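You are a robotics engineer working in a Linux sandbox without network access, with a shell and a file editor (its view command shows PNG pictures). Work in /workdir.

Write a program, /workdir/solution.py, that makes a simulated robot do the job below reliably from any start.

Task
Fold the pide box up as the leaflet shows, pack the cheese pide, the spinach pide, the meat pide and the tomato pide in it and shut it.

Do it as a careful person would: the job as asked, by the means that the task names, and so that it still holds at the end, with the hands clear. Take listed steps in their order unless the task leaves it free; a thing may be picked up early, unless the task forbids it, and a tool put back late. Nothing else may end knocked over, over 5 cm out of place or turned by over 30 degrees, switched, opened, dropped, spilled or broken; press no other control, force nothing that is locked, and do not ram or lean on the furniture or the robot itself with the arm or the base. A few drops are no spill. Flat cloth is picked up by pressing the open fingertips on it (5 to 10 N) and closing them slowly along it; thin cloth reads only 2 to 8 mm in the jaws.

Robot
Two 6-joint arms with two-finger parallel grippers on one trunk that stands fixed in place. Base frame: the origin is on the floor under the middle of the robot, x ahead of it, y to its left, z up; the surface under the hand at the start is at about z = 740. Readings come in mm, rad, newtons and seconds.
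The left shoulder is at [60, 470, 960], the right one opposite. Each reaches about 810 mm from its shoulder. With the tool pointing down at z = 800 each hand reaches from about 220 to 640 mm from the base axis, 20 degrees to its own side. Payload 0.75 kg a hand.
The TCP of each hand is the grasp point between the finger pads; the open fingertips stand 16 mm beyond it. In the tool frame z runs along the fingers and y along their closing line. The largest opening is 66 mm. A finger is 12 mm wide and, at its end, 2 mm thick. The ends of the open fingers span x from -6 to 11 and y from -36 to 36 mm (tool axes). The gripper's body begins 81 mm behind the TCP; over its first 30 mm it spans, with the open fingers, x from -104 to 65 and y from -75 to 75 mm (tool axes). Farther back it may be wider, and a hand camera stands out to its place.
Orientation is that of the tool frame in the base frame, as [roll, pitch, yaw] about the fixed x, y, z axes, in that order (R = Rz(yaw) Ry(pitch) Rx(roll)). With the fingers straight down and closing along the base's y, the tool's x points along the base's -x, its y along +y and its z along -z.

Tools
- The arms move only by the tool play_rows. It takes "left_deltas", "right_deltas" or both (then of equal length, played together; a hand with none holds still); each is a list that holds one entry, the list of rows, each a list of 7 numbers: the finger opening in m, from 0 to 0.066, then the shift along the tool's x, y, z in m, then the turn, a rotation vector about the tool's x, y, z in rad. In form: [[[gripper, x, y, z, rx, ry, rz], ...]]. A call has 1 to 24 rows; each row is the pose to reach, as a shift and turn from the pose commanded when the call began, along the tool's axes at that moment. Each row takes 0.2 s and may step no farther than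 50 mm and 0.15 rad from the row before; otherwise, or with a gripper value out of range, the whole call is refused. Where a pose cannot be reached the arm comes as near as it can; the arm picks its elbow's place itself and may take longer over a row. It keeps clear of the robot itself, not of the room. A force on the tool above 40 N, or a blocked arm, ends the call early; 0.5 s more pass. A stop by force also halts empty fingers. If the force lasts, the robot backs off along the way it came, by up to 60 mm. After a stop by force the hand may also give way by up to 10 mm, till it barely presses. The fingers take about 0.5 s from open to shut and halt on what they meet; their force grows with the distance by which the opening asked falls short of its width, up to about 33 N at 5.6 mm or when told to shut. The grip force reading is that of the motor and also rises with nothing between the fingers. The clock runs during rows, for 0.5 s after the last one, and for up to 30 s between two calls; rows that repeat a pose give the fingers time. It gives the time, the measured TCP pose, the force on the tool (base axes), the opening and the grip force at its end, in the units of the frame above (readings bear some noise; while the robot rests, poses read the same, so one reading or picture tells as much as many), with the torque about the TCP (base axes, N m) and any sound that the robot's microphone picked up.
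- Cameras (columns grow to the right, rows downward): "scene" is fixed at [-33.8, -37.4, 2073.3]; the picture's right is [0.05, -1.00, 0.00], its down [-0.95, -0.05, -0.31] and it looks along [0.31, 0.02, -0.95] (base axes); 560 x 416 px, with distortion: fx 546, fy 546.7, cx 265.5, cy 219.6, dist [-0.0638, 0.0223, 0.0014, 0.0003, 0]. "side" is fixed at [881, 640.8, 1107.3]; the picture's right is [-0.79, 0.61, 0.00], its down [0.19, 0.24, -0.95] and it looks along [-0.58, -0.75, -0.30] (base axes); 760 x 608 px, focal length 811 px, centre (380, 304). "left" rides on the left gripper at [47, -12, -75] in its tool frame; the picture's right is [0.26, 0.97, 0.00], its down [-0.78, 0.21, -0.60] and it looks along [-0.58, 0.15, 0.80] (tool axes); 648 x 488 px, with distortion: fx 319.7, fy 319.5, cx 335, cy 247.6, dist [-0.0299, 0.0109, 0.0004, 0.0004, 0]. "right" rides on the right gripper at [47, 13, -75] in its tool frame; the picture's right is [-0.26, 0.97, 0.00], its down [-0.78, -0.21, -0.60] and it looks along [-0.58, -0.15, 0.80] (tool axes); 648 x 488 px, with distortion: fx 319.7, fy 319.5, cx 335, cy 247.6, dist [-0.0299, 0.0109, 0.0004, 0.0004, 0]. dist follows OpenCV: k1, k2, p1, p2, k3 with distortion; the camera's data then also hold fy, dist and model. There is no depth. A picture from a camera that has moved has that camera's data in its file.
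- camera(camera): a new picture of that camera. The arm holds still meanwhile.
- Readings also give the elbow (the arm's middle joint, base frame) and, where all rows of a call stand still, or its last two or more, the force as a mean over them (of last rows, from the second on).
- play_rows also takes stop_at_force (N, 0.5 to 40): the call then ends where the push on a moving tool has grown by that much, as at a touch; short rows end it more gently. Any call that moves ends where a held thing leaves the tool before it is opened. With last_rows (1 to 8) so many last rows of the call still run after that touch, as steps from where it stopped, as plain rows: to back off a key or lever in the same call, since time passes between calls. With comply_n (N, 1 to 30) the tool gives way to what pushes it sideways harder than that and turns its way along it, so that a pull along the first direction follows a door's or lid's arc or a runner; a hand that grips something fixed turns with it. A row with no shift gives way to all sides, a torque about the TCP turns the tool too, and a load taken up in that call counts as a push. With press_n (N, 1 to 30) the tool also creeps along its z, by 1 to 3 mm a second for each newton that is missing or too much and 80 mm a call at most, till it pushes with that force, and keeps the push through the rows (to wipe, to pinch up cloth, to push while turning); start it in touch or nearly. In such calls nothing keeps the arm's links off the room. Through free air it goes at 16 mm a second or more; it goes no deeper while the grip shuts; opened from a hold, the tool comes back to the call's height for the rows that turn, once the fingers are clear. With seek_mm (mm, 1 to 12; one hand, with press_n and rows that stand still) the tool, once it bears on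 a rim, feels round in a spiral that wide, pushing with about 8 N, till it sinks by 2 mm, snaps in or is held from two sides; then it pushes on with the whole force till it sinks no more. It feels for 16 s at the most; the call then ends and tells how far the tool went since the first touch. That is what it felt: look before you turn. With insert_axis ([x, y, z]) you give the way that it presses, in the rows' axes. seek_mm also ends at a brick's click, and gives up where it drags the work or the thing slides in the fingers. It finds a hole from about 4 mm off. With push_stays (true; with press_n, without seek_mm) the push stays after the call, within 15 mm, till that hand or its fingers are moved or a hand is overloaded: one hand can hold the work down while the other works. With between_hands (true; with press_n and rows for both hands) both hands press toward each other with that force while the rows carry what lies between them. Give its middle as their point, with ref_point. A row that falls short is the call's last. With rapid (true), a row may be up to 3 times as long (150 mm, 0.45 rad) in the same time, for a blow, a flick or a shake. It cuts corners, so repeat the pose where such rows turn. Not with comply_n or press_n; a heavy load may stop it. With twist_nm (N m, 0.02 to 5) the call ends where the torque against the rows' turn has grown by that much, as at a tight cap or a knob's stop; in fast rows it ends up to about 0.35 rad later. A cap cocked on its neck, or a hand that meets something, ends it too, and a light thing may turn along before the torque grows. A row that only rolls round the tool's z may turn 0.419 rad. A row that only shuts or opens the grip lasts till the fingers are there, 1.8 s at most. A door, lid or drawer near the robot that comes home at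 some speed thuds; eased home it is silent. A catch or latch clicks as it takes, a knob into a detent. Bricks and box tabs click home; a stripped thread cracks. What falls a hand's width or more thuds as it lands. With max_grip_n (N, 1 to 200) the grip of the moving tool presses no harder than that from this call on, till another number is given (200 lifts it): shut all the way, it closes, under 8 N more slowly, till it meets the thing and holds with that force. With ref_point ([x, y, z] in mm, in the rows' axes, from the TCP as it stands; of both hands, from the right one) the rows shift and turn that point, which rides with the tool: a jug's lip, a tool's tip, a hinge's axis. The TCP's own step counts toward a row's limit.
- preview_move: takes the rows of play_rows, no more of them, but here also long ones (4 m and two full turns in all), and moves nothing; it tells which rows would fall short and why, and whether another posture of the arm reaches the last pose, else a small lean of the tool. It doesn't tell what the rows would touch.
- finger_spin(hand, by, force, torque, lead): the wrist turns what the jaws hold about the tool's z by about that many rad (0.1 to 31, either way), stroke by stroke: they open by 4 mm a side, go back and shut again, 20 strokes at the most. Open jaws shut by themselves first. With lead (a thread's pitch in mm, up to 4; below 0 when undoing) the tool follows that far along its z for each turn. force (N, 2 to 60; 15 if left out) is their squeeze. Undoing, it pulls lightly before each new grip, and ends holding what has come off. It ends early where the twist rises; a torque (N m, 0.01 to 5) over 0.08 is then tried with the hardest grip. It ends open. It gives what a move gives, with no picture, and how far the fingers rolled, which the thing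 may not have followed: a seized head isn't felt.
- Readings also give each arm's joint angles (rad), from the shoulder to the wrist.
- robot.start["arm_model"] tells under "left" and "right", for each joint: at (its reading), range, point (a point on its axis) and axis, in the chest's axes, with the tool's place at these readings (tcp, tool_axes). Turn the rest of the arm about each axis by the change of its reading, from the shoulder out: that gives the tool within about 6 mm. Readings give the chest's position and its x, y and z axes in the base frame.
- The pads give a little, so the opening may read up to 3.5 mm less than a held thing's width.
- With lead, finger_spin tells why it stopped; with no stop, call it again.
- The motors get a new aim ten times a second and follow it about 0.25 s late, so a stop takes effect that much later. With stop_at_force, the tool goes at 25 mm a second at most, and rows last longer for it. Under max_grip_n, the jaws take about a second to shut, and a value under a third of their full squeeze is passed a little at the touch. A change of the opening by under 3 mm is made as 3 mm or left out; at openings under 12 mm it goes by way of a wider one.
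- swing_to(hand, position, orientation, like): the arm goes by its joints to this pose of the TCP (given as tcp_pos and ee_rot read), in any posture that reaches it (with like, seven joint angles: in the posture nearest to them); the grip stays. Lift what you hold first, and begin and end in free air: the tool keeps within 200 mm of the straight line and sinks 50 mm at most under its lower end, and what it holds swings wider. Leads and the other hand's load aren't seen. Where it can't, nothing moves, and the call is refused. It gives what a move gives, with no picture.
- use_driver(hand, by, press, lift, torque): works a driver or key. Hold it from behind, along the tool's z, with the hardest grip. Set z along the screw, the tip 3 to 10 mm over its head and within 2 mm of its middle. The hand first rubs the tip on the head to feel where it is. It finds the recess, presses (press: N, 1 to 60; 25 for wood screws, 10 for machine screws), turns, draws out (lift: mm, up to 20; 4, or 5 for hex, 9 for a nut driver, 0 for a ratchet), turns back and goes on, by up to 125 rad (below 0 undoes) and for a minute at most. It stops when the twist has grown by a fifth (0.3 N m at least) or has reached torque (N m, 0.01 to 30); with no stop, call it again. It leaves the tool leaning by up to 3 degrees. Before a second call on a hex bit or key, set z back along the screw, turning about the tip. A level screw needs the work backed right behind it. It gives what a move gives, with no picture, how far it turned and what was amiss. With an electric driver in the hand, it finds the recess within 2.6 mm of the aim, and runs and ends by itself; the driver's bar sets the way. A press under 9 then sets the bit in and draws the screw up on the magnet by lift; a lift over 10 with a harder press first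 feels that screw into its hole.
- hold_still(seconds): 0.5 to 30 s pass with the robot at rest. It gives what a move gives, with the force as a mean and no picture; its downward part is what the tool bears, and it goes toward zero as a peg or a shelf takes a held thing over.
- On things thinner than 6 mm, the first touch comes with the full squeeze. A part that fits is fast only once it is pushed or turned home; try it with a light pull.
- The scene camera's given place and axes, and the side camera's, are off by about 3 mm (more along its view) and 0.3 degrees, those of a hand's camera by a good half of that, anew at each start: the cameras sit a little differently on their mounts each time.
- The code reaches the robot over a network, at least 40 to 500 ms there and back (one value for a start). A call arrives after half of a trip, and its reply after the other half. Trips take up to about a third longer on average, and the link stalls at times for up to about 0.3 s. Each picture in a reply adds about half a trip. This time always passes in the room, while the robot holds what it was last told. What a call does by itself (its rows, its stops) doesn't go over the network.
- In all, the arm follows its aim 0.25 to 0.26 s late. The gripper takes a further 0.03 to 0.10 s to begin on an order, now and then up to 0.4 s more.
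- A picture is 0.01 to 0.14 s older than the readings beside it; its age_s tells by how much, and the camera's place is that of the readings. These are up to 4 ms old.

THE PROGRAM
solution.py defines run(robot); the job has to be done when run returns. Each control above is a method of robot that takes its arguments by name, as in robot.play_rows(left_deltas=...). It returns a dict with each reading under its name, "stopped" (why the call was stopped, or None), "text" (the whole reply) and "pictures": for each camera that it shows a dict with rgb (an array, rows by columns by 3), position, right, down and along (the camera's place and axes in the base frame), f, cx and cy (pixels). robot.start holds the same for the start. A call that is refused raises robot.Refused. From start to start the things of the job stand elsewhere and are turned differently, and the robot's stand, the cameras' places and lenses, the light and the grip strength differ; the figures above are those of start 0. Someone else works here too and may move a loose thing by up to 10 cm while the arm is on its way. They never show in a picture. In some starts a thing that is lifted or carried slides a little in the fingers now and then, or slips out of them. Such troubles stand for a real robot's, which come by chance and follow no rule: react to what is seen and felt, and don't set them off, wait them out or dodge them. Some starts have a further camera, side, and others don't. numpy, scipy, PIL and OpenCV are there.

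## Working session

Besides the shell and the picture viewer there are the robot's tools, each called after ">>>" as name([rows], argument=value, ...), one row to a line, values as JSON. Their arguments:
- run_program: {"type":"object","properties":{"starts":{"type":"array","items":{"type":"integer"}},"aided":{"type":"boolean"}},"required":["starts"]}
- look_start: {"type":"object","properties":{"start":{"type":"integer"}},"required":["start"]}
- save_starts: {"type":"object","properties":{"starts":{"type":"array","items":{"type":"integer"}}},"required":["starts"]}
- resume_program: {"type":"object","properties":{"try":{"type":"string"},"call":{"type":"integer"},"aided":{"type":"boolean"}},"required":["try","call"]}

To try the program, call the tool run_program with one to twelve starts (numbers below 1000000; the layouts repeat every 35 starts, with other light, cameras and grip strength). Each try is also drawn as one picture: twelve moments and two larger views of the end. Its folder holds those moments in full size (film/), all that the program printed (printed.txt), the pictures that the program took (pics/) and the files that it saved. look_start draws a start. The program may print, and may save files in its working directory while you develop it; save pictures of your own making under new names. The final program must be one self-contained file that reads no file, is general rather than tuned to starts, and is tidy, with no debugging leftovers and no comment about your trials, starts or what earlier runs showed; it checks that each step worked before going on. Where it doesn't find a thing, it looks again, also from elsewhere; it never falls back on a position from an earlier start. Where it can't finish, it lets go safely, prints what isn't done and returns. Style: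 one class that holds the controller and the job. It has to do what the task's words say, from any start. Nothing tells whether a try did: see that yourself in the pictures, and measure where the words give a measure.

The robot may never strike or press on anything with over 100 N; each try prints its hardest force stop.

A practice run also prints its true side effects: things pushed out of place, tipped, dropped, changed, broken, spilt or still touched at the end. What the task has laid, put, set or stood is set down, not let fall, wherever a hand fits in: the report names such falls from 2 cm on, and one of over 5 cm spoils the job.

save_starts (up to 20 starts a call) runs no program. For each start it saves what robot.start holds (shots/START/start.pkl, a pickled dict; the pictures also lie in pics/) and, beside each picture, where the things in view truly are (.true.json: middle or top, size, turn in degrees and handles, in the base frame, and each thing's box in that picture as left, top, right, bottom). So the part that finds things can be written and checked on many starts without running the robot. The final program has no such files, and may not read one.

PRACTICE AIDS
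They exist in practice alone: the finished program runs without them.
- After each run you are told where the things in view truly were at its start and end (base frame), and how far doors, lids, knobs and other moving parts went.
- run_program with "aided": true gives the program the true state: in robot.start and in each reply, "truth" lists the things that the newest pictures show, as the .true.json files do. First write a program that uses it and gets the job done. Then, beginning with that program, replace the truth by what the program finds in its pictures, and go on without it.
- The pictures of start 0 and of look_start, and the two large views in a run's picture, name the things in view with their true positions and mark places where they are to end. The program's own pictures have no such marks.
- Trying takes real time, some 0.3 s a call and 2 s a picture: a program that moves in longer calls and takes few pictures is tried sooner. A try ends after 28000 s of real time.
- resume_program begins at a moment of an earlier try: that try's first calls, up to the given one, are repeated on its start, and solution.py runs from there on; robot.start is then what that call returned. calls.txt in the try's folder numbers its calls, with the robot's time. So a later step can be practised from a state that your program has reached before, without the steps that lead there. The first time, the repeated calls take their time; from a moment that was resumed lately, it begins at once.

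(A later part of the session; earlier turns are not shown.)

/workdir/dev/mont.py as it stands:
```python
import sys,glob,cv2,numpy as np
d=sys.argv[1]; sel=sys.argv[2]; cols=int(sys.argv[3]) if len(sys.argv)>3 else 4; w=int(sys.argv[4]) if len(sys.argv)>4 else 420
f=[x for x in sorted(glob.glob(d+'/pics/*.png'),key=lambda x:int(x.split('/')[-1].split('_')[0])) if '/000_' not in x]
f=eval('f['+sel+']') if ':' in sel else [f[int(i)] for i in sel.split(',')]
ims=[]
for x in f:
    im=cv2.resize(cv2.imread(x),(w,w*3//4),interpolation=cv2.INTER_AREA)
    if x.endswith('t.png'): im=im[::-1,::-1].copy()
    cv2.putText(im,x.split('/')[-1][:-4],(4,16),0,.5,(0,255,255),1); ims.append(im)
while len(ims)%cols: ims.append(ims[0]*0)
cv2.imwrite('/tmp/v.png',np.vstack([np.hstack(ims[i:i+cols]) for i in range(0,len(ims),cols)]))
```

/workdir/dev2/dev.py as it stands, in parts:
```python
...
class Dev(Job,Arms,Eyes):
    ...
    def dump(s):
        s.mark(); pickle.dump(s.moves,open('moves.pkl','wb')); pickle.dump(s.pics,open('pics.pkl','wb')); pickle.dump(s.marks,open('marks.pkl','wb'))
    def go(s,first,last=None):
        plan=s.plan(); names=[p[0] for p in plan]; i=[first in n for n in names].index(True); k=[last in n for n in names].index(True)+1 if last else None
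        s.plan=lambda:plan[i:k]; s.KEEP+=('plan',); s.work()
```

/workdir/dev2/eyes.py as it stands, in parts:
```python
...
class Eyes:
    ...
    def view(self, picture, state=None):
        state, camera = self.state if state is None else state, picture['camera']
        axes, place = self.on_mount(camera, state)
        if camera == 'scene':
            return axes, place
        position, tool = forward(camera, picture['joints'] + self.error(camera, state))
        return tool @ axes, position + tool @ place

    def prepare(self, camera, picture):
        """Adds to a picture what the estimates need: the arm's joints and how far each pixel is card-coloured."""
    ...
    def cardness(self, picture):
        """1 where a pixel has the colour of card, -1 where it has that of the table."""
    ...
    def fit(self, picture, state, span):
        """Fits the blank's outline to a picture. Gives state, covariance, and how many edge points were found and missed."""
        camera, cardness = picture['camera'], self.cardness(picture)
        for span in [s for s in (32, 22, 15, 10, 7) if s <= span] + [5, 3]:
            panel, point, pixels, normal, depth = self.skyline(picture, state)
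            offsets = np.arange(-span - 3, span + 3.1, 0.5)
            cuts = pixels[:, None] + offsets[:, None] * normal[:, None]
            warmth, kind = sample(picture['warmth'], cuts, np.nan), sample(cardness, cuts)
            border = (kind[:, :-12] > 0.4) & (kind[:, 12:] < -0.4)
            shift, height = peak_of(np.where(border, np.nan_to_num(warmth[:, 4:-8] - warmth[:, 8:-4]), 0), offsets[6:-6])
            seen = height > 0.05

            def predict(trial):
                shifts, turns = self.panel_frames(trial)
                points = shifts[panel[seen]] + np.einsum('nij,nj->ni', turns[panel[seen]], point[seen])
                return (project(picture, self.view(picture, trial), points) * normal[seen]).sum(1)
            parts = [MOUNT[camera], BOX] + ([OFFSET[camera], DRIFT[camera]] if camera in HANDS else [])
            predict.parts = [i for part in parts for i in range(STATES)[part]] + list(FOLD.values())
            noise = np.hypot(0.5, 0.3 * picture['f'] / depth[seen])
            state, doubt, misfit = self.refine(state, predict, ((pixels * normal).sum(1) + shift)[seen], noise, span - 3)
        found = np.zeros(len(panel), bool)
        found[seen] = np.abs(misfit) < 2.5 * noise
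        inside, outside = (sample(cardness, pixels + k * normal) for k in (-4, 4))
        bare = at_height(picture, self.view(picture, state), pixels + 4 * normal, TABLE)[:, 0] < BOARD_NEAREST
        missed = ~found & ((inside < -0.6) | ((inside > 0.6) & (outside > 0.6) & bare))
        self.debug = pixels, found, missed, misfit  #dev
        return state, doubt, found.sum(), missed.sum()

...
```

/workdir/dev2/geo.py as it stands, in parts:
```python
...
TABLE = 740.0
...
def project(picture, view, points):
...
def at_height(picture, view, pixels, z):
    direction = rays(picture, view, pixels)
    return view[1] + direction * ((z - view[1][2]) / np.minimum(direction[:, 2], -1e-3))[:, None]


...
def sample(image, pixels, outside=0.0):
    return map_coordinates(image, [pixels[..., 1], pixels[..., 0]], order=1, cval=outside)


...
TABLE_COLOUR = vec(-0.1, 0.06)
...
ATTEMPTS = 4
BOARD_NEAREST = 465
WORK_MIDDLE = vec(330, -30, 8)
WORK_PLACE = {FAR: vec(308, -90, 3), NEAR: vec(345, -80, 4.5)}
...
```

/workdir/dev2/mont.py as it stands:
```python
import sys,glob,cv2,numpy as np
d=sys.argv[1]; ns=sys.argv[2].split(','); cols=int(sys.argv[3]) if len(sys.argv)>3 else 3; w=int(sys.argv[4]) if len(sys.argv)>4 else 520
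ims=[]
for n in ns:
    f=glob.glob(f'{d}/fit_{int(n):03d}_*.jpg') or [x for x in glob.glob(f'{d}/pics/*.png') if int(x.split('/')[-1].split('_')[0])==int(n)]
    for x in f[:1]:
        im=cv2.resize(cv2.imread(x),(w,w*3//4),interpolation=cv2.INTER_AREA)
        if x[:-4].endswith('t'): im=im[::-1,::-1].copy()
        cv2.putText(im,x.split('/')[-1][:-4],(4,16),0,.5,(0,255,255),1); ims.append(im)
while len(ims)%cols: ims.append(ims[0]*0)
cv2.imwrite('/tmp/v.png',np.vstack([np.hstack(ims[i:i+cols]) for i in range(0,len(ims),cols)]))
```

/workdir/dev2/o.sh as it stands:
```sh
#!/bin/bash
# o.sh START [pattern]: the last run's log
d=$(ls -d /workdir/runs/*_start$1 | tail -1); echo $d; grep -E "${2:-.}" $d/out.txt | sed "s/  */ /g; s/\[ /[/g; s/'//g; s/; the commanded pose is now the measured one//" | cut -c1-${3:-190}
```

```bash
cd /workdir/dev2; ./o.sh 29 . 170 | grep -vE "settle" | sed -n '19,100p'
```

```text
[14 19s] see left ok 119/0 tip [-1.9 172.4 83.3] moved [-0.4 -0.2 0.1] box [407.2 1.6 18.1] err [5.2 3.7 0.4] | true 
[14 19s] see right ok 111/0 tip [-50.8 -31.5 96.2] moved [0.9 1. 0.3] box [408.5 3.1 18.2] err [6.5 5.1 0.6] | true 
[14 19s] MARK calibrate the hands 14
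[16 31s] swept [0. 0. 0.]
[17 31s] see left ok 63/0 tip [9.1 183.5 85.5] moved [-0.7 -0.8 0.4] box [408.5 3.1 18.2] err [6.8 5.3 0.6] | true 
[18 31s] see right ok 86/0 tip [29.2 -72.3 82.6] moved [1.5 5.1 0.5] box [406.3 2. 17.9] err [4.6 4.1 0.3] | true 
[22 40s] see scene ok 137/0 box [326.9 -83.4 7.6] err [4.9 3.7 0.4] | true 
[23 40s] see left ok 54/4 tip [11.2 175.6 14. ] moved [-0.3 -0.8 0.2] box [327. -83.3 7.5] err [5.1 3.9 0.3] | true 
[24 40s] see right ok 56/0 tip [-7.6 -87.1 14.5] moved [0.4 -0.6 0.3] box [326.6 -83. 7.4] err [4.6 4.2 0.2] | true 
[26 43s] see scene ok 131/0 box [315.3 -91.1 5.3] err [4.5 3.7 0.3] | true 
[27 43s] see left ok 53/5 tip [12.2 174.6 13.9] moved [-0.5 -0.2 -0.2] box [315.4 -91.1 5.2] err [4.6 3.9 0.2] | true 
[28 43s] see right ok 60/0 tip [-24. -85.9 14.6] moved [0.2 -0.6 0.1] box [315. -90.9 5.1] err [4.4 4.3 0.2] | true 
[30 46s] see scene ok 130/0 box [313.2 -91.7 4.7] err [4. 3.7 0.2] | true 
[31 46s] see left ok 52/5 tip [12.5 175.4 13.3] moved [-0.4 -0.4 -0.1] box [313.3 -91.5 4.7] err [4.1 3.9 0.1] | true 
[32 46s] see right ok 58/0 tip [-37.3 -83.7 14.7] moved [0.2 -0.3 -0. ] box [313.1 -91.4 4.7] err [3.9 4. 0.1] | true 
[34 48s] see scene ok 132/0 box [312.4 -90.6 4.3] err [4.2 3.7 0.1] | true 
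[35 48s] see left ok 52/4 tip [12.8 174.9 13.3] moved [-0.2 -0.2 0. ] box [312.5 -90.5 4.2] err [4.3 3.8 0.1] | true 
[36 48s] see right ok 62/0 tip [-50.3 -82.3 14.4] moved [0.2 -0.2 0.1] box [312.3 -90.4 4.2] err [4.1 3.8 0.1] | true 
[38 53s] lost command left [5.2 -13.7 13. -2.5 3.2 12.2]
[39 53s] swept [0. 0. 0.]
[40 57s] lost command left [1.9 15.6 -18.2 11. -3.2 -9.7]
[41 58s] holds left tip [-51.6 29.9 1.6] err [0.4 1.8 -2.3] rot [0.5 0.1 -0. ] F [1.7 1.5 13. ] gap 0.0
[41 58s] MARK holding for far side 41
[42 60s] lost command right [-1.2 -7. 14.8 11.5 -4.2 -6.7]
[43 60s] see right ok 70/0 tip [128.6 -110.2 70.7] moved [-0. 2.9 -0.6] box [312.3 -92.9 4.2] err [4.1 1.6 0.1] | true 
[45 62s] see right ok 50/0 tip [134.1 -110.9 26.8] moved [-0. 0.1 -0. ] box [312.2 -93. 4.2] err [4.1 1.6 0.1] | true 
[49 67s] heel right tip [131.4 -80.6 3. ] err [0.6 -0.9 -0.4] rot [-0.2 0.1 0.2] F [2.7 1.4 17.3] gap 65.9
[50 69s] nipped right tip [131.1 -81.7 2.8] err [0.2 -1.5 -0.7] rot [-0.3 0.1 0.1] F [6.1 1.9 19.2] gap 61.9
[51 72s] peak right tip [131.1 -84.5 4.1] err [0.5 -3.1 -1. ] rot [-0.2 1. -0.6] F [-6.8 -8.9 22.4] gap 56.5
[52 72s] peek right [308.2 -95.4 4.1] ffe44 
[56 80s] see right ok 105/0 tip [130.6 -127. 62.4] moved [-0.9 -0.4 -1. ] box [313.1 -92.8 4.1] err [4.9 2.6 0. ] ffe17 | true ffe17
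[58 83s] before edge right tip [138.3 -144.8 7.1] err [0.3 -0.3 0.9] rot [-0.1 -0.1 -0. ] F [0.6 1.4 -1.6] gap 45.0
[60 87s] pinches far front ear right tip [137.1 -109.2 38.2] err [-0.9 0.1 -0.6] rot [0.1 -0.4 0. ] F [1.2 -0.9 3.3] gap 2.2
[61 91s] pinches far front ear right tip [68.8 -115.1 23.5] err [-2. -2.5 0.7] rot [-0.2 0.6 -0.6] F [-4.5 -5.8 7.8] gap 2.5
[65 115s] pinches far front ear right tip [94.1 -44. 19.8] err [0.7 -8.3 -0.5] rot [-1. 0.2 1.4] F [-8.5 -10.7 5.4] gap 2.9
[68 121s] judge [np.int64(49), np.int64(3)]
[68 121s] see right ok 37/4 tip [62.5 -82.5 79.8] moved [3.7 1.5 -0.5] box [310.2 -93.8 3.7] err [3.9 3.3 0.1] fs85 ffe80 | true fs83 ffe80
[69 121s] see left ok 82/0 tip [-51.7 29.6 74.8] moved [0.4 0.7 0.5] box [310. -94.5 3.7] err [3.8 2.5 0.1] fs85 ffe80 | true fs83 ffe80
[69 121s] MARK fold the far side and its front ear 69
[71 124s] swept [0. 0. 0.]
[72 124s] see left ok 51/0 tip [14. 184.3 81. ] moved [-1.9 -0.7 -0.1] box [310.8 -93.6 3.5] err [4.7 3.6 -0. ] fs85 ffe80 | true fs83 ffe80
[73 124s] see right ok 64/0 tip [22.3 -80.5 85.5] moved [0.1 -0.2 0. ] box [310.8 -93.5 3.5] err [4.6 3.7 -0.1] fs85 ffe81 | true fs83 ffe80
[77 131s] see scene ok 183/1 box [342.3 -83.8 4.7] err [4.1 3.7 -0.1] fs85 ffe81 | true fs83 ffe80
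[78 131s] see left ok 45/3 tip [17. 186.6 13.2] moved [-0. -0.7 0.1] box [342.3 -83.6 4.7] err [4.2 3.9 -0.1] fs85 ffe81 | true fs83 ffe80
[79 131s] see right ok 44/0 tip [24.5 -78.8 14.6] moved [0. 0.8 0.3] box [342.2 -83.9 4.7] err [4.1 3.5 -0.1] fs85 ffe80 | true fs83 ffe80
[80 134s] lost command left [-4. 4.3 9.6 -14.3 -14.9 14. ]
[81 136s] lost command left [-3.8 18.1 -38.3 14.7 29. -20.6]
[82 136s] swept [3. 0. 0.]
[84 141s] holds left tip [51.5 29.6 1.7] err [-0.5 1.6 -2.2] rot [-0.1 0.2 -0.2] F [-0.1 2.9 13.9] gap 0.0
[84 141s] MARK holding for near side 84
[86 142s] see right BAD 65/13 tip [-131.7 -113.2 75.7] moved [-0.6 0.9 -0.3] box [342.6 -84.7 4.8] err [4. 3.7 -0.1] fs85 ffe80 | true fs83 ffe80
[88 144s] see right ok 48/9 tip [-132.7 -112.7 28. ] moved [-0.9 1.1 -0.5] box [342.8 -84.9 4.8] err [4.2 3.6 -0. ] fs85 ffe80 | true fs83 ffe80
[92 149s] heel right tip [-131.4 -80.8 4.5] err [-0.3 -1.1 0. ] rot [-0.1 -0.1 0.2] F [1.3 1. 24. ] gap 65.9
[93 151s] nipped right tip [-131.3 -81.7 4.2] err [-0.4 -1.4 -0.2] rot [-0.2 -0.2 -0.1] F [-1. -1. 23.6] gap 61.6
[93 151s] CHECK right stand 10 line [26, 35, 358, 274, 302]
[94 155s] peak right tip [-131.1 -83.1 4.6] err [-0.1 -1.7 -1.3] rot [-0.5 0.1 -0.3] F [-3.6 -5. 23.9] gap 56.9
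[95 155s] peek right [339. -88.6 5. ] nfe45 fs83 ffe80 
[99 162s] see right BAD 42/63 tip [-131.2 -124.5 61.9] moved [-0.4 -0.3 -0.3] box [343.2 -85.3 4.6] err [4.2 3.8 -0.3] nfe13 fs85 ffe80 | true nfe15 fs83 ffe80
[100 162s] see right BAD 45/64 tip [-131.6 -124.4 61.6] moved [-0.6 -0.4 -0.6] box [344. -85.5 4.6] err [5. 3.6 -0.4] nfe13 fs85 ffe80 | true nfe15 fs83 ffe80
[102 165s] see right BAD 60/13 tip [-130.8 -113.9 70.9] moved [-0. 0.4 -0.4] box [342.5 -85.6 4.8] err [3.6 3.5 -0.2] nfe10 fs85 ffe80 | true nfe15 fs83 ffe80
[104 167s] see right BAD 45/10 tip [-129.6 -112. 27.9] moved [-0.4 0.8 -0.1] box [343.1 -85.8 4.8] err [4.1 3.4 -0.1] nfe11 fs85 ffe80 | true nfe15 fs83 ffe80
[108 173s] heel right tip [-130.9 -80.6 5.1] err [-0.1 -0.8 0.7] rot [-0.3 -0.2 -0.3] F [1.3 -0.8 20.9] gap 65.5
[109 174s] nipped right tip [-130.1 -83.2 4.5] err [0.5 -3. 0.3] rot [-0.6 -0.2 -0.7] F [-0.1 -3. 27.8] gap 61.9
[109 174s] CHECK right stand 10 line [26, 35, 358, 274, 302]
[110 178s] peak right tip [-130.9 -84.1 5.1] err [-0.1 -1.8 -1.4] rot [-0.7 -0.3 -0.2] F [-2.2 -5.2 21.4] gap 54.7
[111 178s] peek right [338.8 -90.3 5.4] nfe60 fs83 ffe80 
[115 185s] see right BAD 47/57 tip [-132.2 -123.8 64.6] moved [-1.2 2. -0.3] box [343.3 -86.6 5.1] err [4.3 3.8 -0.3] nfe25 fs85 ffe80 | true nfe26 fs83 ffe80
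[116 185s] see right BAD 46/58 tip [-132.4 -123.8 64.5] moved [-1.3 2. -0.3] box [343.3 -86.5 5.1] err [4.3 3.8 -0.3] nfe25 fs85 ffe80 | true nfe26 fs83 ffe80
[117 188s] lost command right [-7.3 7.1 3.5 3.3 -2.2 -12.1]
[118 188s] see right ok 60/11 tip [-131.7 -110.4 69.7] moved [-0.7 2.2 -0.8] box [342.7 -86.9 5.1] err [3.7 3.4 -0.3] nfe16 fs85 ffe80 | true nfe26 fs83 ffe80
[120 190s] see right BAD 43/9 tip [-131.1 -109.8 28.6] moved [-0.3 -0.1 -0.1] box [342.8 -86.9 5.1] err [3.8 3.5 -0.3] nfe18 fs85 ffe80 | true nfe26 fs83 ffe80
[122 194s] heel right tip [-132.7 -76.4 4.2] err [-1.5 0.8 -0.3] rot [-0.1 -0.2 0.3] F [2.7 4.8 20.7] gap 65.9
[123 196s] nipped right tip [-132. -79. 4.1] err [-1.2 0.3 -0.3] rot [-0.1 -0.2 -0.2] F [3.9 4.8 19.5] gap 58.7
[123 196s] CHECK right stand 10 line [26, 35, 358, 274, 302]
[124 199s] peak right tip [-133.2 -83.3 4.3] err [-2.2 -2.1 -3.3] rot [-1.1 -0. 0.1] F [-3.6 -7.6 16.5] gap 51.5
[125 199s] peek right [338.7 -91.3 5.8] nfe69 fs83 ffe80 
[128 206s] lost command right [12. -3.2 -0.2 -1.7 -2.4 9.6]
[129 206s] see right BAD 47/50 tip [-135. -121.8 64.3] moved [-1.8 1. 0.2] box [342.7 -86.6 5.6] err [3.9 4.6 -0.1] nfe34 fs85 ffe80 | true nfe34 fs83 ffe80
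[130 206s] see right BAD 44/47 tip [-135.1 -121.9 64.2] moved [-1.7 1. 0.1] box [342.6 -86.6 5.6] err [3.8 4.6 -0.1] nfe34 fs85 ffe80 | true nfe34 fs83 ffe80
[132 210s] see right ok 64/11 tip [-133.2 -114.4 72.7] moved [-1.4 2.4 0.2] box [342.8 -87.9 5.7] err [4. 3.3 -0. ] nfe37 fs85 ffe80 | true nfe34 fs83 ffe80
[134 212s] see right ok 47/8 tip [-131.6 -116.2 27.1] moved [-0.4 1.1 0.4] box [342.7 -88.5 5.8] err [3.9 2.7 0.2] nfe37 fs85 ffe80 | true nfe34 fs83 ffe80
[138 217s] heel right tip [-128.8 -81.9 5.2] err [2.3 0.2 0.5] rot [0.3 -0.2 0.2] F [3.8 5.6 24.5] gap 65.9
```

```bash
cd /workdir/dev2; python mont.py ../runs/062_start29 56,86,88,99 2 600
```

```text
(no output)
```

View /tmp/v.png

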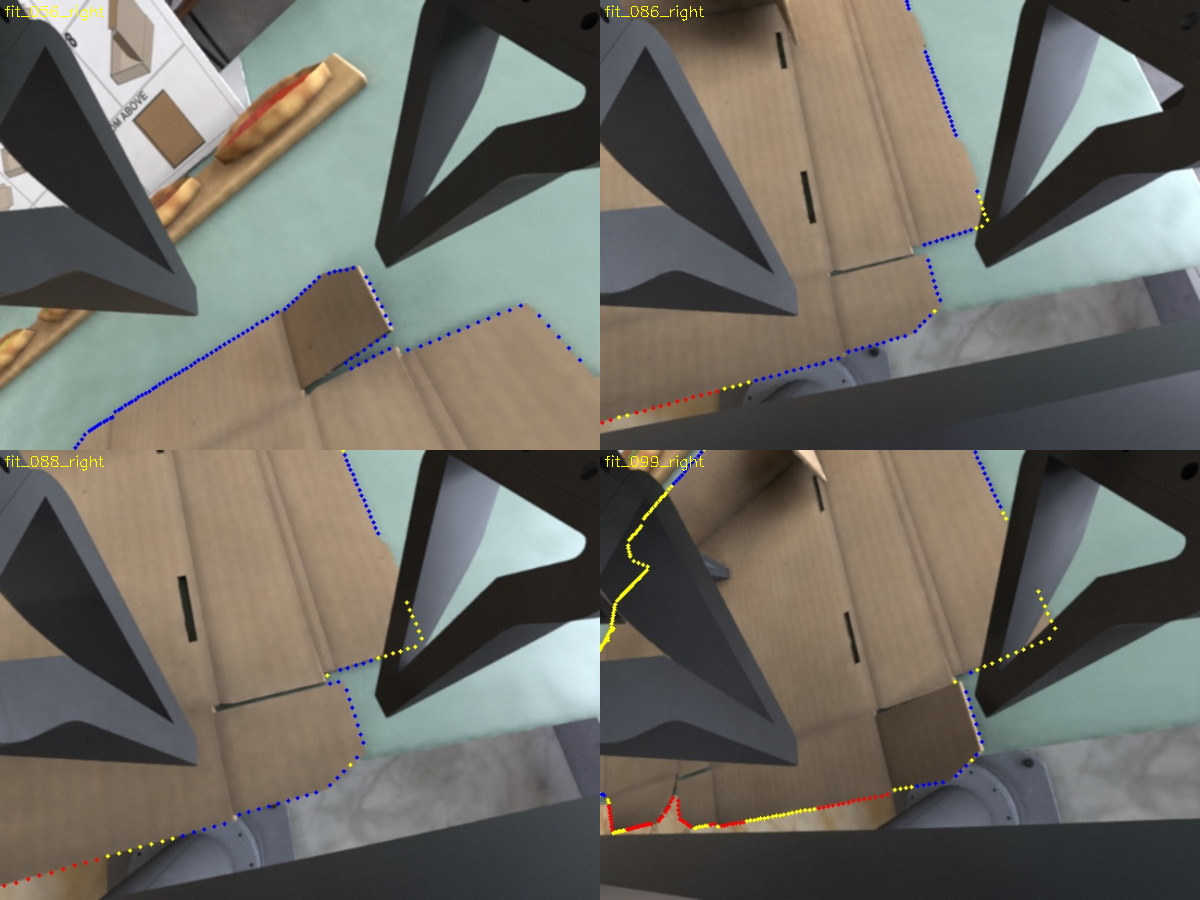

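```bash
cd /workdir/dev2; python - <<'EOF'
e=open('eyes.py').read()
a="""        bare = at_height(picture, self.view(picture, state), pixels + 4 * normal, TABLE)[:, 0] < BOARD_NEAREST
        missed = ~found & ((inside < -0.6) | ((inside > 0.6) & (outside > 0.6) & bare))
"""
b="""        behind = at_height(picture, self.view(picture, state), pixels + 4 * normal, TABLE)[:, 0]
        bare = (behind > BARE_TABLE[0]) & (behind < BARE_TABLE[1])
        missed = ~found & ((inside < -0.6) | ((inside > 0.6) & (outside > 0.6) & bare))
"""
assert a in e; open('eyes.py','w').write(e.replace(a,b))
g=open('geo.py').read().replace("BOARD_NEAREST = 465\n","BARE_TABLE = (225, 465)\n"); open('geo.py','w').write(g)
EOF
cat > t9.py <<'EOF'
# where is the table's near edge, over the saved starts?
import sys,pickle; sys.path[:0]=['/workdir/dev2']
from dev import *
import os; os.chdir('/tmp/dry')
for S in range(0,35,3):
    class R: start=pickle.load(open(f'/workdir/shots/{S}/start.pkl','rb'))
    a=Dev(R); p=a.prepare('scene',R.start['pictures']['scene']); a.cardness(p)
    out=[]
    for y in (-330,-250,250,330):
        xs=np.arange(150,300,2.); g=np.c_[xs,0*xs+y,0*xs+TABLE]; px=project(p,a.view(p),g)
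        c=np.stack([sample(p[l],px) for l in ('warmth','yellowness')],1)-a.cast['scene']-TABLE_COLOUR
        ok=(np.abs(c).max(1)<.06)&(sample(p['rgb'].mean(2),px)>70)
        out.append(int(xs[ok.argmax()]) if ok.any() else None)
    print(S,out,end='; ')
EOF
python t9.py; echo; grep -h "see.*BAD" ../runs/059_*/out.txt | cut -c1-70 | head -30
```

```text
0 [198, 198, 196, 196]; 3 [180, 182, None, None]; 6 [204, 204, 202, 202]; 9 [180, 180, None, 180]; 12 [166, 170, None, 296]; 15 [176, None, 190, 192]; 18 [174, 174, None, 176]; 21 [200, None, None, 264]; 24 [172, 170, None, None]; 27 [176, 174, None, 180]; 30 [206, 206, 206, 206]; 33 [166, None, 186, 182]; 
[60 96s]   see left BAD 26/7 tip [-51.8  30.2  74.4] moved [-1.   2.4 
[107 168s]   see left BAD 12/6 tip [54.6 32.9 74. ] moved [-0.3  3.2 -
[237 382s]   see left BAD 50/58 tip [  0.5 293.7 236. ] moved [ 0.7 -0
[238 382s]   see scene BAD 227/109  box [340.2 -17.6   0.3] err [-6.  
[240 384s]   see left BAD 5/22 tip [124.3 236.8 177.7] moved [-1.3 -0.
[253 414s]   see left BAD 98/70 tip [106.8 184.6 234.3] moved [-2.8  1
[268 448s]   see left BAD 159/72 tip [-108.   186.7  231.5] moved [ 1.
[270 451s]   see left BAD 52/45 tip [  5.3 297.5 218.8] moved [ 5.8 -0
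[277 462s]   see left BAD 20/41 tip [-11.1 234.8 240.2] moved [-11.2  
[281 468s]   see scene BAD 368/121  box [340.7 -17.2   0.5] err [-6.  
[308 505s]   see scene BAD 362/121  box [340.8 -16.8   0.5] err [-6.5 
[335 543s]   see scene BAD 361/122  box [340.7 -16.7   0.5] err [-6.1 
[353 564s]   see right BAD 39/52 tip [ -4.1 -35.1 119.2] moved [-0.7  
[361 577s]   see scene BAD 363/121  box [340.8 -16.7   0.5] err [-5.9 
[379 598s]   see right BAD 22/58 tip [ -1.1 -35.2 121.4] moved [-0.3  
[257 503s]   see left BAD 91/20 tip [ -0.5 299.6 219.1] moved [-0.4  1
[183 305s]   see left BAD 44/20 tip [-80.1 119.7 110.4] moved [-0.7  0
[240 421s]   see left BAD 150/62 tip [107.  292.8 124.9] moved [-4.5  
[243 430s]   see left BAD 50/11 tip [-120.5  280.5   41.4] moved [ 1. 
[255 449s]   see left BAD 64/23 tip [-126.2  220.6   67.4] moved [-3.6
[270 474s]   see left BAD 64/48 tip [-10.3 340.4  71.3] moved [-7.9 -1
[272 476s]   see right BAD 77/18 tip [  0.6   0.4 101.4] moved [-2.8 -
[56 115s]   see left BAD 26/10 tip [-63.6  26.9  72.8] moved [-13.8  -
[97 198s]   see left BAD 6/0 tip [55.7 27.8 75.3] moved [-0.2  1.1 -0.
[182 358s]   see left BAD 17/28 tip [-81.5 -99.8 123.8] moved [-2.7 -4
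[183 358s]   see right BAD 0/42 tip [ 49.7 -75.6 108.6] moved [0. 0. 0
[187 364s]   see right BAD 0/55 tip [ 22.  -83.4 110.7] moved [0. 0. 0
[192 375s]   see left BAD 35/17 tip [ 63.6 128.  110.6] moved [-16.8  
[199 392s]   see left BAD 3/69 tip [ 81.5  84.  122.1] moved [11.7  2.
[201 396s]   see left BAD 33/54 tip [-90.3  98.1 110.9] moved [ -6.6 -
```

```bash
cd /workdir/dev2; cat > res.sh <<'EOF'
#!/bin/bash
# res.sh TRY MARK FIRST [LAST]
cat > /workdir/solution.py <<EOT
import sys; sys.path.insert(0,'/workdir/dev2')
from dev import *
def run(robot):
    a=Dev(robot,resume=('$1','$2'))
    try: a.go('$3',${4:+'$4'})
    finally: a.dump()
EOT
grep "MARK $2" /workdir/runs/$1/out.txt
EOF
chmod +x res.sh; sed -i "s/\${4:+'\$4'}/'\$4'/" res.sh; ./res.sh 062_start29 'fold the far side and its front ear' 'near side'; cat ../solution.py
```

```text
[69 121s] MARK fold the far side and its front ear 69
import sys; sys.path.insert(0,'/workdir/dev2')
from dev import *
def run(robot):
    a=Dev(robot,resume=('062_start29','fold the far side and its front ear'))
    try: a.go('near side','')
    finally: a.dump()
```

>>> resume_program(try="062_start29", call=69, aided=true)

```text
start 29: the program ran to its end; ended at 970 s after 430 calls; force stops 4, the hardest at 46 N; side effects: none; picture: runs/063_start29/film.png
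truly, at the start (base frame, mm): pide box middle [402.0, -2.0, 741.0], turned 18.0 degrees; cheese pide middle [594.0, 255.0, 763.0], turned -82.0 degrees; pide box inside top [401.0, 0.0, 743.0], turned 18.0 degrees; spinach pide middle [608.0, 102.0, 762.0], turned -87.0 degrees; meat pide middle [621.0, -52.0, 762.0], turned -83.0 degrees; tomato pide middle [635.0, -205.0, 763.0], turned -88.0 degrees; pide box inner wall middle [452.0, -159.0, 741.0], turned to -0.0 degrees (shut 90.0, open 0.0); pide box wall top middle [444.0, -134.0, 741.0], turned to -0.0 degrees (shut 90.0, open 0.0); pide box front wall middle [435.0, -108.0, 741.0], turned to -0.0 degrees (shut 90.0, open 0.0); pide box left front ear middle [307.0, -150.0, 741.0], turned to -0.0 degrees (shut 90.0, open 0.0); pide box right front ear middle [565.0, -68.0, 741.0], turned to -0.0 degrees (shut 90.0, open 0.0); pide box left side middle [273.0, -43.0, 741.0], turned to 0.0 degrees (shut 90.0, open 0.0); pide box lid middle [336.0, 204.0, 741.0], turned to 0.0 degrees (shut 90.0, open 0.0); pide box back wall middle [368.0, 104.0, 741.0], turned to -0.0 degrees (shut 90.0, open 0.0); pide box left lid wing middle [216.0, 169.0, 741.0], turned to 0.0 degrees (shut 90.0, open 0.0); pide box left back ear middle [239.0, 62.0, 741.0], turned to 0.0 degrees (shut 90.0, open 0.0)
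truly, at the end (base frame, mm): pide box middle [337.0, -49.0, 741.0], turned -1.0 degrees; cheese pide middle [409.0, -46.0, 754.0], turned -94.0 degrees; pide box inside top [337.0, -48.0, 743.0], turned -1.0 degrees; spinach pide middle [265.0, -49.0, 753.0], turned -94.0 degrees; meat pide middle [368.0, -31.0, 753.0], turned -91.0 degrees; tomato pide middle [320.0, -38.0, 754.0], turned -91.0 degrees; pide box lid flap middle [339.0, 124.0, 943.0], turned to 54.9 degrees (shut 90.0, open 0.0); pide box wall top middle [336.0, -133.0, 790.0], turned to 74.4 degrees (shut 90.0, open 0.0); pide box left front ear middle [253.0, -132.0, 766.0], turned to 89.6 degrees (shut 90.0, open 0.0); pide box front wall middle [336.0, -136.0, 766.0], turned to 89.6 degrees (shut 90.0, open 0.0); pide box inner wall middle [336.0, -129.0, 768.0], turned to 104.5 degrees (shut 90.0, open 0.0); pide box right front ear middle [418.0, -134.0, 766.0], turned to 89.6 degrees (shut 90.0, open 0.0); pide box lid middle [338.0, 103.0, 851.0], turned to 20.9 degrees (shut 90.0, open 0.0); pide box left lid wing middle [226.0, 89.0, 861.0], turned to 74.0 degrees (shut 90.0, open 0.0); pide box left side middle [224.0, -48.0, 766.0], turned to 88.6 degrees (shut 90.0, open 0.0); pide box right lid wing middle [448.0, 86.0, 861.0], turned to 81.9 degrees (shut 90.0, open 0.0)
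truly, parts that move: pide box inner wall turns from 90 (shut) to 0 (open) degrees: -0 at the start, -0 to 123.9 on the way, 104.5 at the end; pide box wall top turns from 90 (shut) to 0 (open) degrees: -0 at the start, -0.6 to 79.8 on the way, 74.4 at the end; pide box front wall turns from 90 (shut) to 0 (open) degrees: -0 at the start, -0.3 to 91.2 on the way, 89.6 at the end; pide box left front ear turns from 90 (shut) to 0 (open) degrees: -0 at the start, -22.2 to 156.7 on the way, 89.6 at the end; pide box right front ear turns from 90 (shut) to 0 (open) degrees: -0 at the start, -22.3 to 153.8 on the way, 89.6 at the end; pide box left side turns from 90 (shut) to 0 (open) degrees: 0 at the start, -0.1 to 141.8 on the way, 88.6 at the end; pide box lid turns from 90 (shut) to 0 (open) degrees: 0 at the start, -8.6 to 41.4 on the way, 20.9 at the end; pide box back wall turns from 90 (shut) to 0 (open) degrees: -0 at the start, -0.8 to 91.4 on the way, 53.1 at the end
Could not pack the meat pide: it has slipped out of the jaws
Could not shut the lid: stopped in row 8 (left hand): the force on the tool passed its limit at 46 N (the readings are from after the stop); the commanded pose is now the measured one
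Could not shut the lid: stopped in row 13 (left hand): the force on the tool passed its limit at 43 N (the readings are from after the stop); the commanded pose is now the measured one
Could not shut the lid: stopped in row 13 (left hand): the force on the tool passed its limit at 44 N (the readings are from after the stop); the commanded pose is now the measured one
Could not shut the lid: stopped in row 13 (left hand): the force on the tool passed its limit at 41 N (the readings are from after the stop); the commanded pose is now the measured one
Not done: shut the lid
```

```bash
cd /workdir/dev2; ./o.sh 29 "SETB|MARK|judge|swept|BAD|pinch|peak|peek|!!|bare|true (ch|sp|me|to)|has pide|lifted|name|lid|flap|on wall|set down|nudged|grip" 200 | sed 's/np.int64//g; s/rot \[[^]]*\]//; s/ns[0-9]* //; s/ffe[0-9]* //g; s/nfe[89][0-9] //g; s/fs[0-9]* //g' | cut -c1-160 | head -150
```

```text
/workdir/runs/063_start29
[71 124s] swept [0. 0. 0.]
[82 136s] swept [3. 0. 0.]
[84 141s] MARK holding for near side 84
[93 153s] peak right tip [-130.8 -83.4 4.9] err [0.1 -1.9 -1.2]  F [-3.1 -5.2 23.5] gap 56.5
[94 153s] peek right [339.5 -88.6 4.9] nfe45 
[102 168s] pinches near front ear right tip [-142.1 -110.2 39.1] err [-1.3 -0.5 -0.2]  F [-2.3 -4.2 8. ] gap 2.2
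[103 172s] pinches near front ear right tip [-71.7 -111.8 20.4] err [-0.2 0.4 -1.1]  F [-5.8 -1.8 5.2] gap 2.5
[107 196s] pinches near front ear right tip [-91.5 -41.6 17.3] err [2.1 -5.5 -2. ]  F [1.8 0.1 2. ] gap 2.2
[110 202s] judge [(78), (35)]
[111 202s] MARK fold the near side and its front ear 111
[113 205s] swept [0. 0. 0.]
[115 210s] MARK holding for front 115
[124 222s] peak right tip [27.7 -138.6 4.4] err [-0.1 -1.7 0.5]  F [-2.6 -4.7 22. ] gap 45.7
[125 222s] peek right [341.7 -89.6 5.4] WT9 IW42 nbe-4 
[133 238s] pinches inner wall right tip [28.2 -154.4 57.1] err [0.2 -4.3 -1.1]  F [0.5 -2.6 -1.3] gap 2.2
[135 241s] peek right [342.1 -90. 5.4] FW20 WT12 IW103 nbe-4 
[136 245s] pinches inner wall right tip [28.6 -73.2 76.7] err [0.6 -2.3 -1.3]  F [-6.9 -9.1 0.9] gap 2.2
[138 248s] peek right [342.2 -89.9 5.4] FW37 IW52 nbe-4 
[138 248s] MARK creased front 138
[146 265s] peek right [342.9 -89.4 5.7] FW90 WT32 IW117 nbe-4 
[150 274s] peek right [343. -89.2 5.8] FW91 WT59 IW121 nbe-4 
[162 310s] !! None [heard: click, click]
[163 310s] peek right [345.2 -93.3 5.7] FW90 WT79 IW101 nbe-4 
[171 328s] MARK fold and lock the front wall 171
[173 329s] swept [0. 0. 0.]
[181 348s] pinches far back ear left tip [80. 105. 27.5] err [-0.3 0.5 -0.5]  F [-1.4 -0.3 0.3] gap 2.2
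[182 352s] pinches far back ear left tip [93.9 49.7 25.3] err [-4.5 1.5 -2.6]  F [-11.4 10.9 4.1] gap 2.9
[185 358s] judge [(97), (33)]
[185 358s] MARK fold the far back ear 185
[189 369s] pinches near back ear left tip [-79.7 103.6 29.9] err [1.4 -0.7 1.1]  F [-0.8 0.5 -1.7] gap 2.2
[190 373s] pinches near back ear left tip [-98.5 50.1 29.1] err [1. 2.2 0.8]  F [4.6 -7.4 -2.1] gap 2.2
[193 378s] judge [(159), (139)]
[193 378s] MARK fold the near back ear 193
[199 387s] swept [0. 0. 0.]
[209 404s] peak left tip [-1.4 298. 3.1] err [-1.1 3. -1.7]  F [-5.1 9.2 24.4] gap 36.7
[210 404s] peek left [327.9 -16.2 -0.5] FW90 WT78 IW101 FLAP46 
[214 412s] MARK prised flap 214
[219 422s] peek scene [328. -16.1 -0.6] FW90 WT78 IW101 BW24 LID14 FLAP24 
[221 436s] lid up left tip [1.4 51.7 224.3] err [1.5 -0.1 -1. ]  F [-1. 3.3 -0.8] gap 50.0
[222 436s] peek scene [328.1 -15.9 -0.6] FW90 WT78 IW101 BW87 FLAP24 fbe89 
[225 442s] judge [(213), (-90)]
[226 442s] MARK raise the lid 226
[230 450s] pinches far wing left tip [137.4 165. 155.1] err [1.4 2. -1.8]  F [4.5 -1.3 -0. ] gap 2.2
[234 472s] pinches far wing left tip [89.6 196.2 141.5] err [4.1 15.3 -8.6]  F [2.9 7.7 -4.8] gap 5.0
[237 477s] judge [(147), (1)]
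[237 477s] MARK fold the far wing 237
[241 488s] pinches near wing left tip [-137.7 161.2 157.6] err [-1.6 -1.9 0.8]  F [-1.9 1.4 2. ] gap 2.2
[245 508s] pinches near wing left tip [-89.1 182.1 143.9] err [-3.4 1.5 -6.4]  F [-9.2 6.1 -2.6] gap 5.0
[248 514s] judge [(187), (89)]
[248 514s] MARK fold the near wing 248
[252 522s] pinches flap left tip [0.5 264.7 144.6] err [0.5 -1.2 -2.4]  F [0.4 -1.9 0.4] gap 2.2
[253 526s] pinches flap left tip [0.3 258.7 116.3] err [0.4 1.1 1.8]  F [-5.7 10. 2.9] gap 2.2
[256 530s] judge [(129), (-67)]
[258 534s] MARK fold the flap 258
[260 537s] swept [3. -3. 1.5]
[261 537s] bare 0.0
[261 537s] grip left 20.0 0.0 0.0 547.2629426120149
[272 554s] has pide left tip [268.4 272.2 18.6] err [4. 2. 2.4]  F [-3.4 0.9 -0. ] gap 36.4
[273 556s] lifted left tip [266.2 272.8 83.8] err [1.8 2.5 1.6]  F [-0.9 0.6 -1.4] gap 35.3
[274 556s] peek left [332.9 -17.4 1.1] WT78 BW38 FLAP55 fbe84 fw82 
[274 556s] {name: cheese pide, centre: [596.0, 256.0, 829.0], size: [124.0, 42.0, 22.0], yaw: -82.0, tilt: 0, foot_top_z: [818.0, 839.0]}
[277 561s] swept [0. -6. 0.]
[279 567s] set down left tip [33.6 4.8 11. ] err [3.4 0.8 2.9]  F [1.3 -1.1 0.8] gap 35.3
[280 567s] true cheese [33.4 1.9 15. ] yaw -1 tilt 3 box [332.7 -17.6 1.1]
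[285 577s] swept [0. -3. 1.5]
[287 584s] nudged right tip [51.3 4.4 10. ] err [1.4 0.7 2.1]  F [-5.4 -7.3 -0.1] gap 50.0
[289 586s] MARK pack the cheese pide 289
[291 590s] swept [0. -3. 0.]
[292 590s] bare 0.0
[292 590s] grip left 34.8 10.400000000000004 6.8000000000000025 562.3937998760682
[302 607s] has pide left tip [268.3 116.5 21.3] err [-0.3 -0.4 1.1]  F [3.9 -3.4 0.2] gap 36.0
[303 609s] lifted left tip [269.7 115.7 86.6] err [1.2 -1.3 0.4]  F [-0. -0.3 -1.5] gap 36.0
[304 609s] peek left [341.1 -17.8 1.6] WT78 BW37 FLAP55 fbe84 fw82 
[304 609s] {name: spinach pide, centre: [608.0, 100.0, 829.0], size: [124.0, 42.0, 21.0], yaw: -86.0, tilt: 0, foot_top_z: [818.0, 839.0]}
[307 614s] swept [0. -3. 0.]
[309 620s] set down left tip [-8.7 3.5 12.7] err [1.3 -0.5 0.6]  F [-1.8 1.6 -0.8] gap 36.0
[310 620s] true cheese [68.1 2.9 14. ] yaw 1 tilt 0 box [340.9 -17.6 1.4]
[310 620s] true spinach [-9. -1.2 15. ] yaw 1 tilt 6 box [340.9 -17.6 1.4]
[315 630s] swept [3. 0. 1.5]
[317 638s] nudged right tip [-48.2 4.3 13.3] err [3.6 3.9 5.4]  F [3.7 4.5 0. ] gap 50.0
[319 640s] MARK pack the spinach pide 319
[321 644s] swept [-3. -3. 0.]
[322 644s] bare 0.0
[322 644s] grip right 36.0 26.0 17.0 575.5458606351531
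[333 661s] has pide right tip [280.7 -40.5 26.8] err [1. 0.9 2.3]  F [4.4 3.3 -0.3] gap 36.4
[334 664s] !! stopped in row 7 (right hand): the held thing left the tool []
[334 664s] SETBACK pack the meat pide it has slipped out of the jaws
[340 673s] swept [-3. -3. 0.]
[341 673s] MARK setback 341 341
[343 676s] swept [-3. -3. 0.]
[344 676s] bare 0.11666666666666667
[344 676s] grip right 36.0 26.0 17.0 568.6264687045195
[355 694s] has pide right tip [278.4 -41.8 24.4] err [3.7 0.6 -0. ]  F [-3. -2.9 -0. ] gap 37.1
[356 696s] lifted right tip [278. -41.7 88.8] err [3.4 0.7 -1.7]  F [-1.4 -1.4 -1.5] gap 37.1
[357 696s] peek right [340.9 -17.7 1.3] FW90 WT78 IW101 FLAP55 fbe84 fw82 
[357 696s] {name: meat pide, centre: [621.0, -50.0, 828.0], size: [124.0, 42.0, 21.0], yaw: -105.0, tilt: 2, foot_top_z: [816.0, 839.0]}
[360 700s] swept [-3. -3. 0.]
[362 707s] set down right tip [0.6 9.4 15.7] err [5.5 5.4 -0.8]  F [-0. -1.1 -0.2] gap 36.4
[363 707s] true cheese [67.3 3.1 14. ] yaw 1 tilt 0 box [340.8 -17.7 1.3]
[363 707s] true spinach [-70.8 -2.7 13. ] yaw -3 tilt 0 box [340.8 -17.7 1.3]
[363 707s] true meat [1.5 12.6 15. ] yaw -9 tilt 8 box [340.8 -17.7 1.3]
[368 715s] swept [0. -3. 0.]
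[370 722s] nudged right tip [5.5 11.7 8.6] err [-1.5 0.7 0.7]  F [-5.4 -6.5 0.4] gap 50.0
[372 724s] MARK pack the meat pide 372
[374 728s] swept [-3. -3. 0.]
[375 728s] bare 0.0
[375 728s] grip right 34.8 10.400000000000004 6.8000000000000025 562.1551664797851
[386 746s] has pide right tip [288.5 -197.5 18.8] err [-0.7 -1.1 -1.4]  F [0.9 0. -0. ] gap 37.1
[387 748s] lifted right tip [288.7 -198.3 87.2] err [-0.6 -1.8 1. ]  F [-0.9 -0.1 -1.7] gap 36.7
[388 748s] peek right [341.3 -27.1 2.4] FW90 WT78 IW101 FLAP55 nw82 
[388 748s] {name: tomato pide, centre: [634.0, -207.0, 831.0], size: [124.0, 42.0, 21.0], yaw: -88.0, tilt: 1, foot_top_z: [820.0, 842.0]}
[391 753s] swept [-3. -3. 0.]
[393 759s] set down right tip [-16.5 6.4 13.1] err [4.4 2.4 1. ]  F [-0.1 0.7 -1.1] gap 36.7
[394 759s] true cheese [72.2 2.8 14. ] yaw -3 tilt 0 box [340.8 -17.6 1.4]
[394 759s] true spinach [-70.9 -2.7 13. ] yaw -3 tilt 0 box [340.8 -17.6 1.4]
[394 759s] true meat [31.5 15.8 13. ] yaw 0 tilt 0 box [340.8 -17.6 1.4]
[394 759s] true tomato [-17.6 10. 20. ] yaw -1 tilt 8 box [340.8 -17.6 1.4]
[396 763s] MARK pack the tomato pide 396
[398 768s] swept [0. -6. 0.]
[399 768s] MARK see all pides in the tray 399
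[401 772s] swept [0. -6. 0.]
[403 778s] swept [0. -6. 0.]
[405 783s] on wall right tip [0.1 -81.5 53.4] err [0.2 0.5 1.4]  F [-3.9 -1.3 16.4] gap 0.0
[409 797s] lid down left tip [8.7 42.2 88.7] err [8.8 -2.2 19.6]  F [-9.8 23.6 23.8] gap 51.1
[410 797s] peek scene [346. -22.8 0.6] FW91 WT78 IW101 BW91 LID41 FLAP55 nbe111 fbe111 
[410 797s] MARK lid down 410
[412 803s] flap pushed right tip [0.2 -61.1 90.1] err [0.3 4.7 3.5]  F [0.2 0.7 -0.6] gap 0.0
[413 803s] peek scene [348.4 -30.6 1. ] FW90 WT78 IW101 BW91 LID41 FLAP55 nbe111 fbe111 
[414 806s] flap in right tip [0.1 -69.3 54.1] err [0.1 5.1 3.1]  F [-0.5 0.1 1.6] gap 0.0
[414 806s] flap in left tip [10.9 31.4 88.1] err [10.7 -9.4 28.5]  F [-3.2 9. 24. ] gap 54.0
[415 806s] peek scene [349.1 -34.1 0.7] FW90 WT78 IW101 BW91 LID41 FLAP55 nbe110 fbe110 
[417 810s] !! stopped in row 8 (left hand): the force on the tool passed its limit at 46 N (the readings are from after the stop) []
[418 811s] SETBACK shut the lid stopped in row 8 (left hand): the force on the tool passed its limit at 46 N (the readings are from after the stop)
[424 820s] swept [12. -51. 1.5]
[425 820s] judge [(360), (8), (437), (-23), (-62)]
[425 820s] judge [(469), (-20), (452), (329), (106)]
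[425 820s] MARK setback 425 425
[427 825s] swept [0. 0. 0.]
[429 830s] swept [0. 0. 0.]
[439 848s] swept [0. 0. 0.]
[441 853s] on wall right tip [-1.8 -81.4 52.1] err [-1.7 0.6 0.1]  F [-1.1 -0.5 14.2] gap 0.0
[445 864s] !! stopped in row 13 (left hand): the force on the tool passed its limit at 43 N (the readings are from after the stop) []
[446 866s] SETBACK shut the lid stopped in row 13 (left hand): the force on the tool passed its limit at 43 N (the readings are from after the stop)
[452 875s] swept [6. -24. 0.]
[453 875s] judge [(489), (61), (471), (364), (-87)]
[453 875s] judge [(492), (51), (472), (-55), (157)]
[453 875s] MARK setback 453 453
[455 880s] swept [0. 0. 0.]
[457 886s] swept [0. 0. 0.]
```

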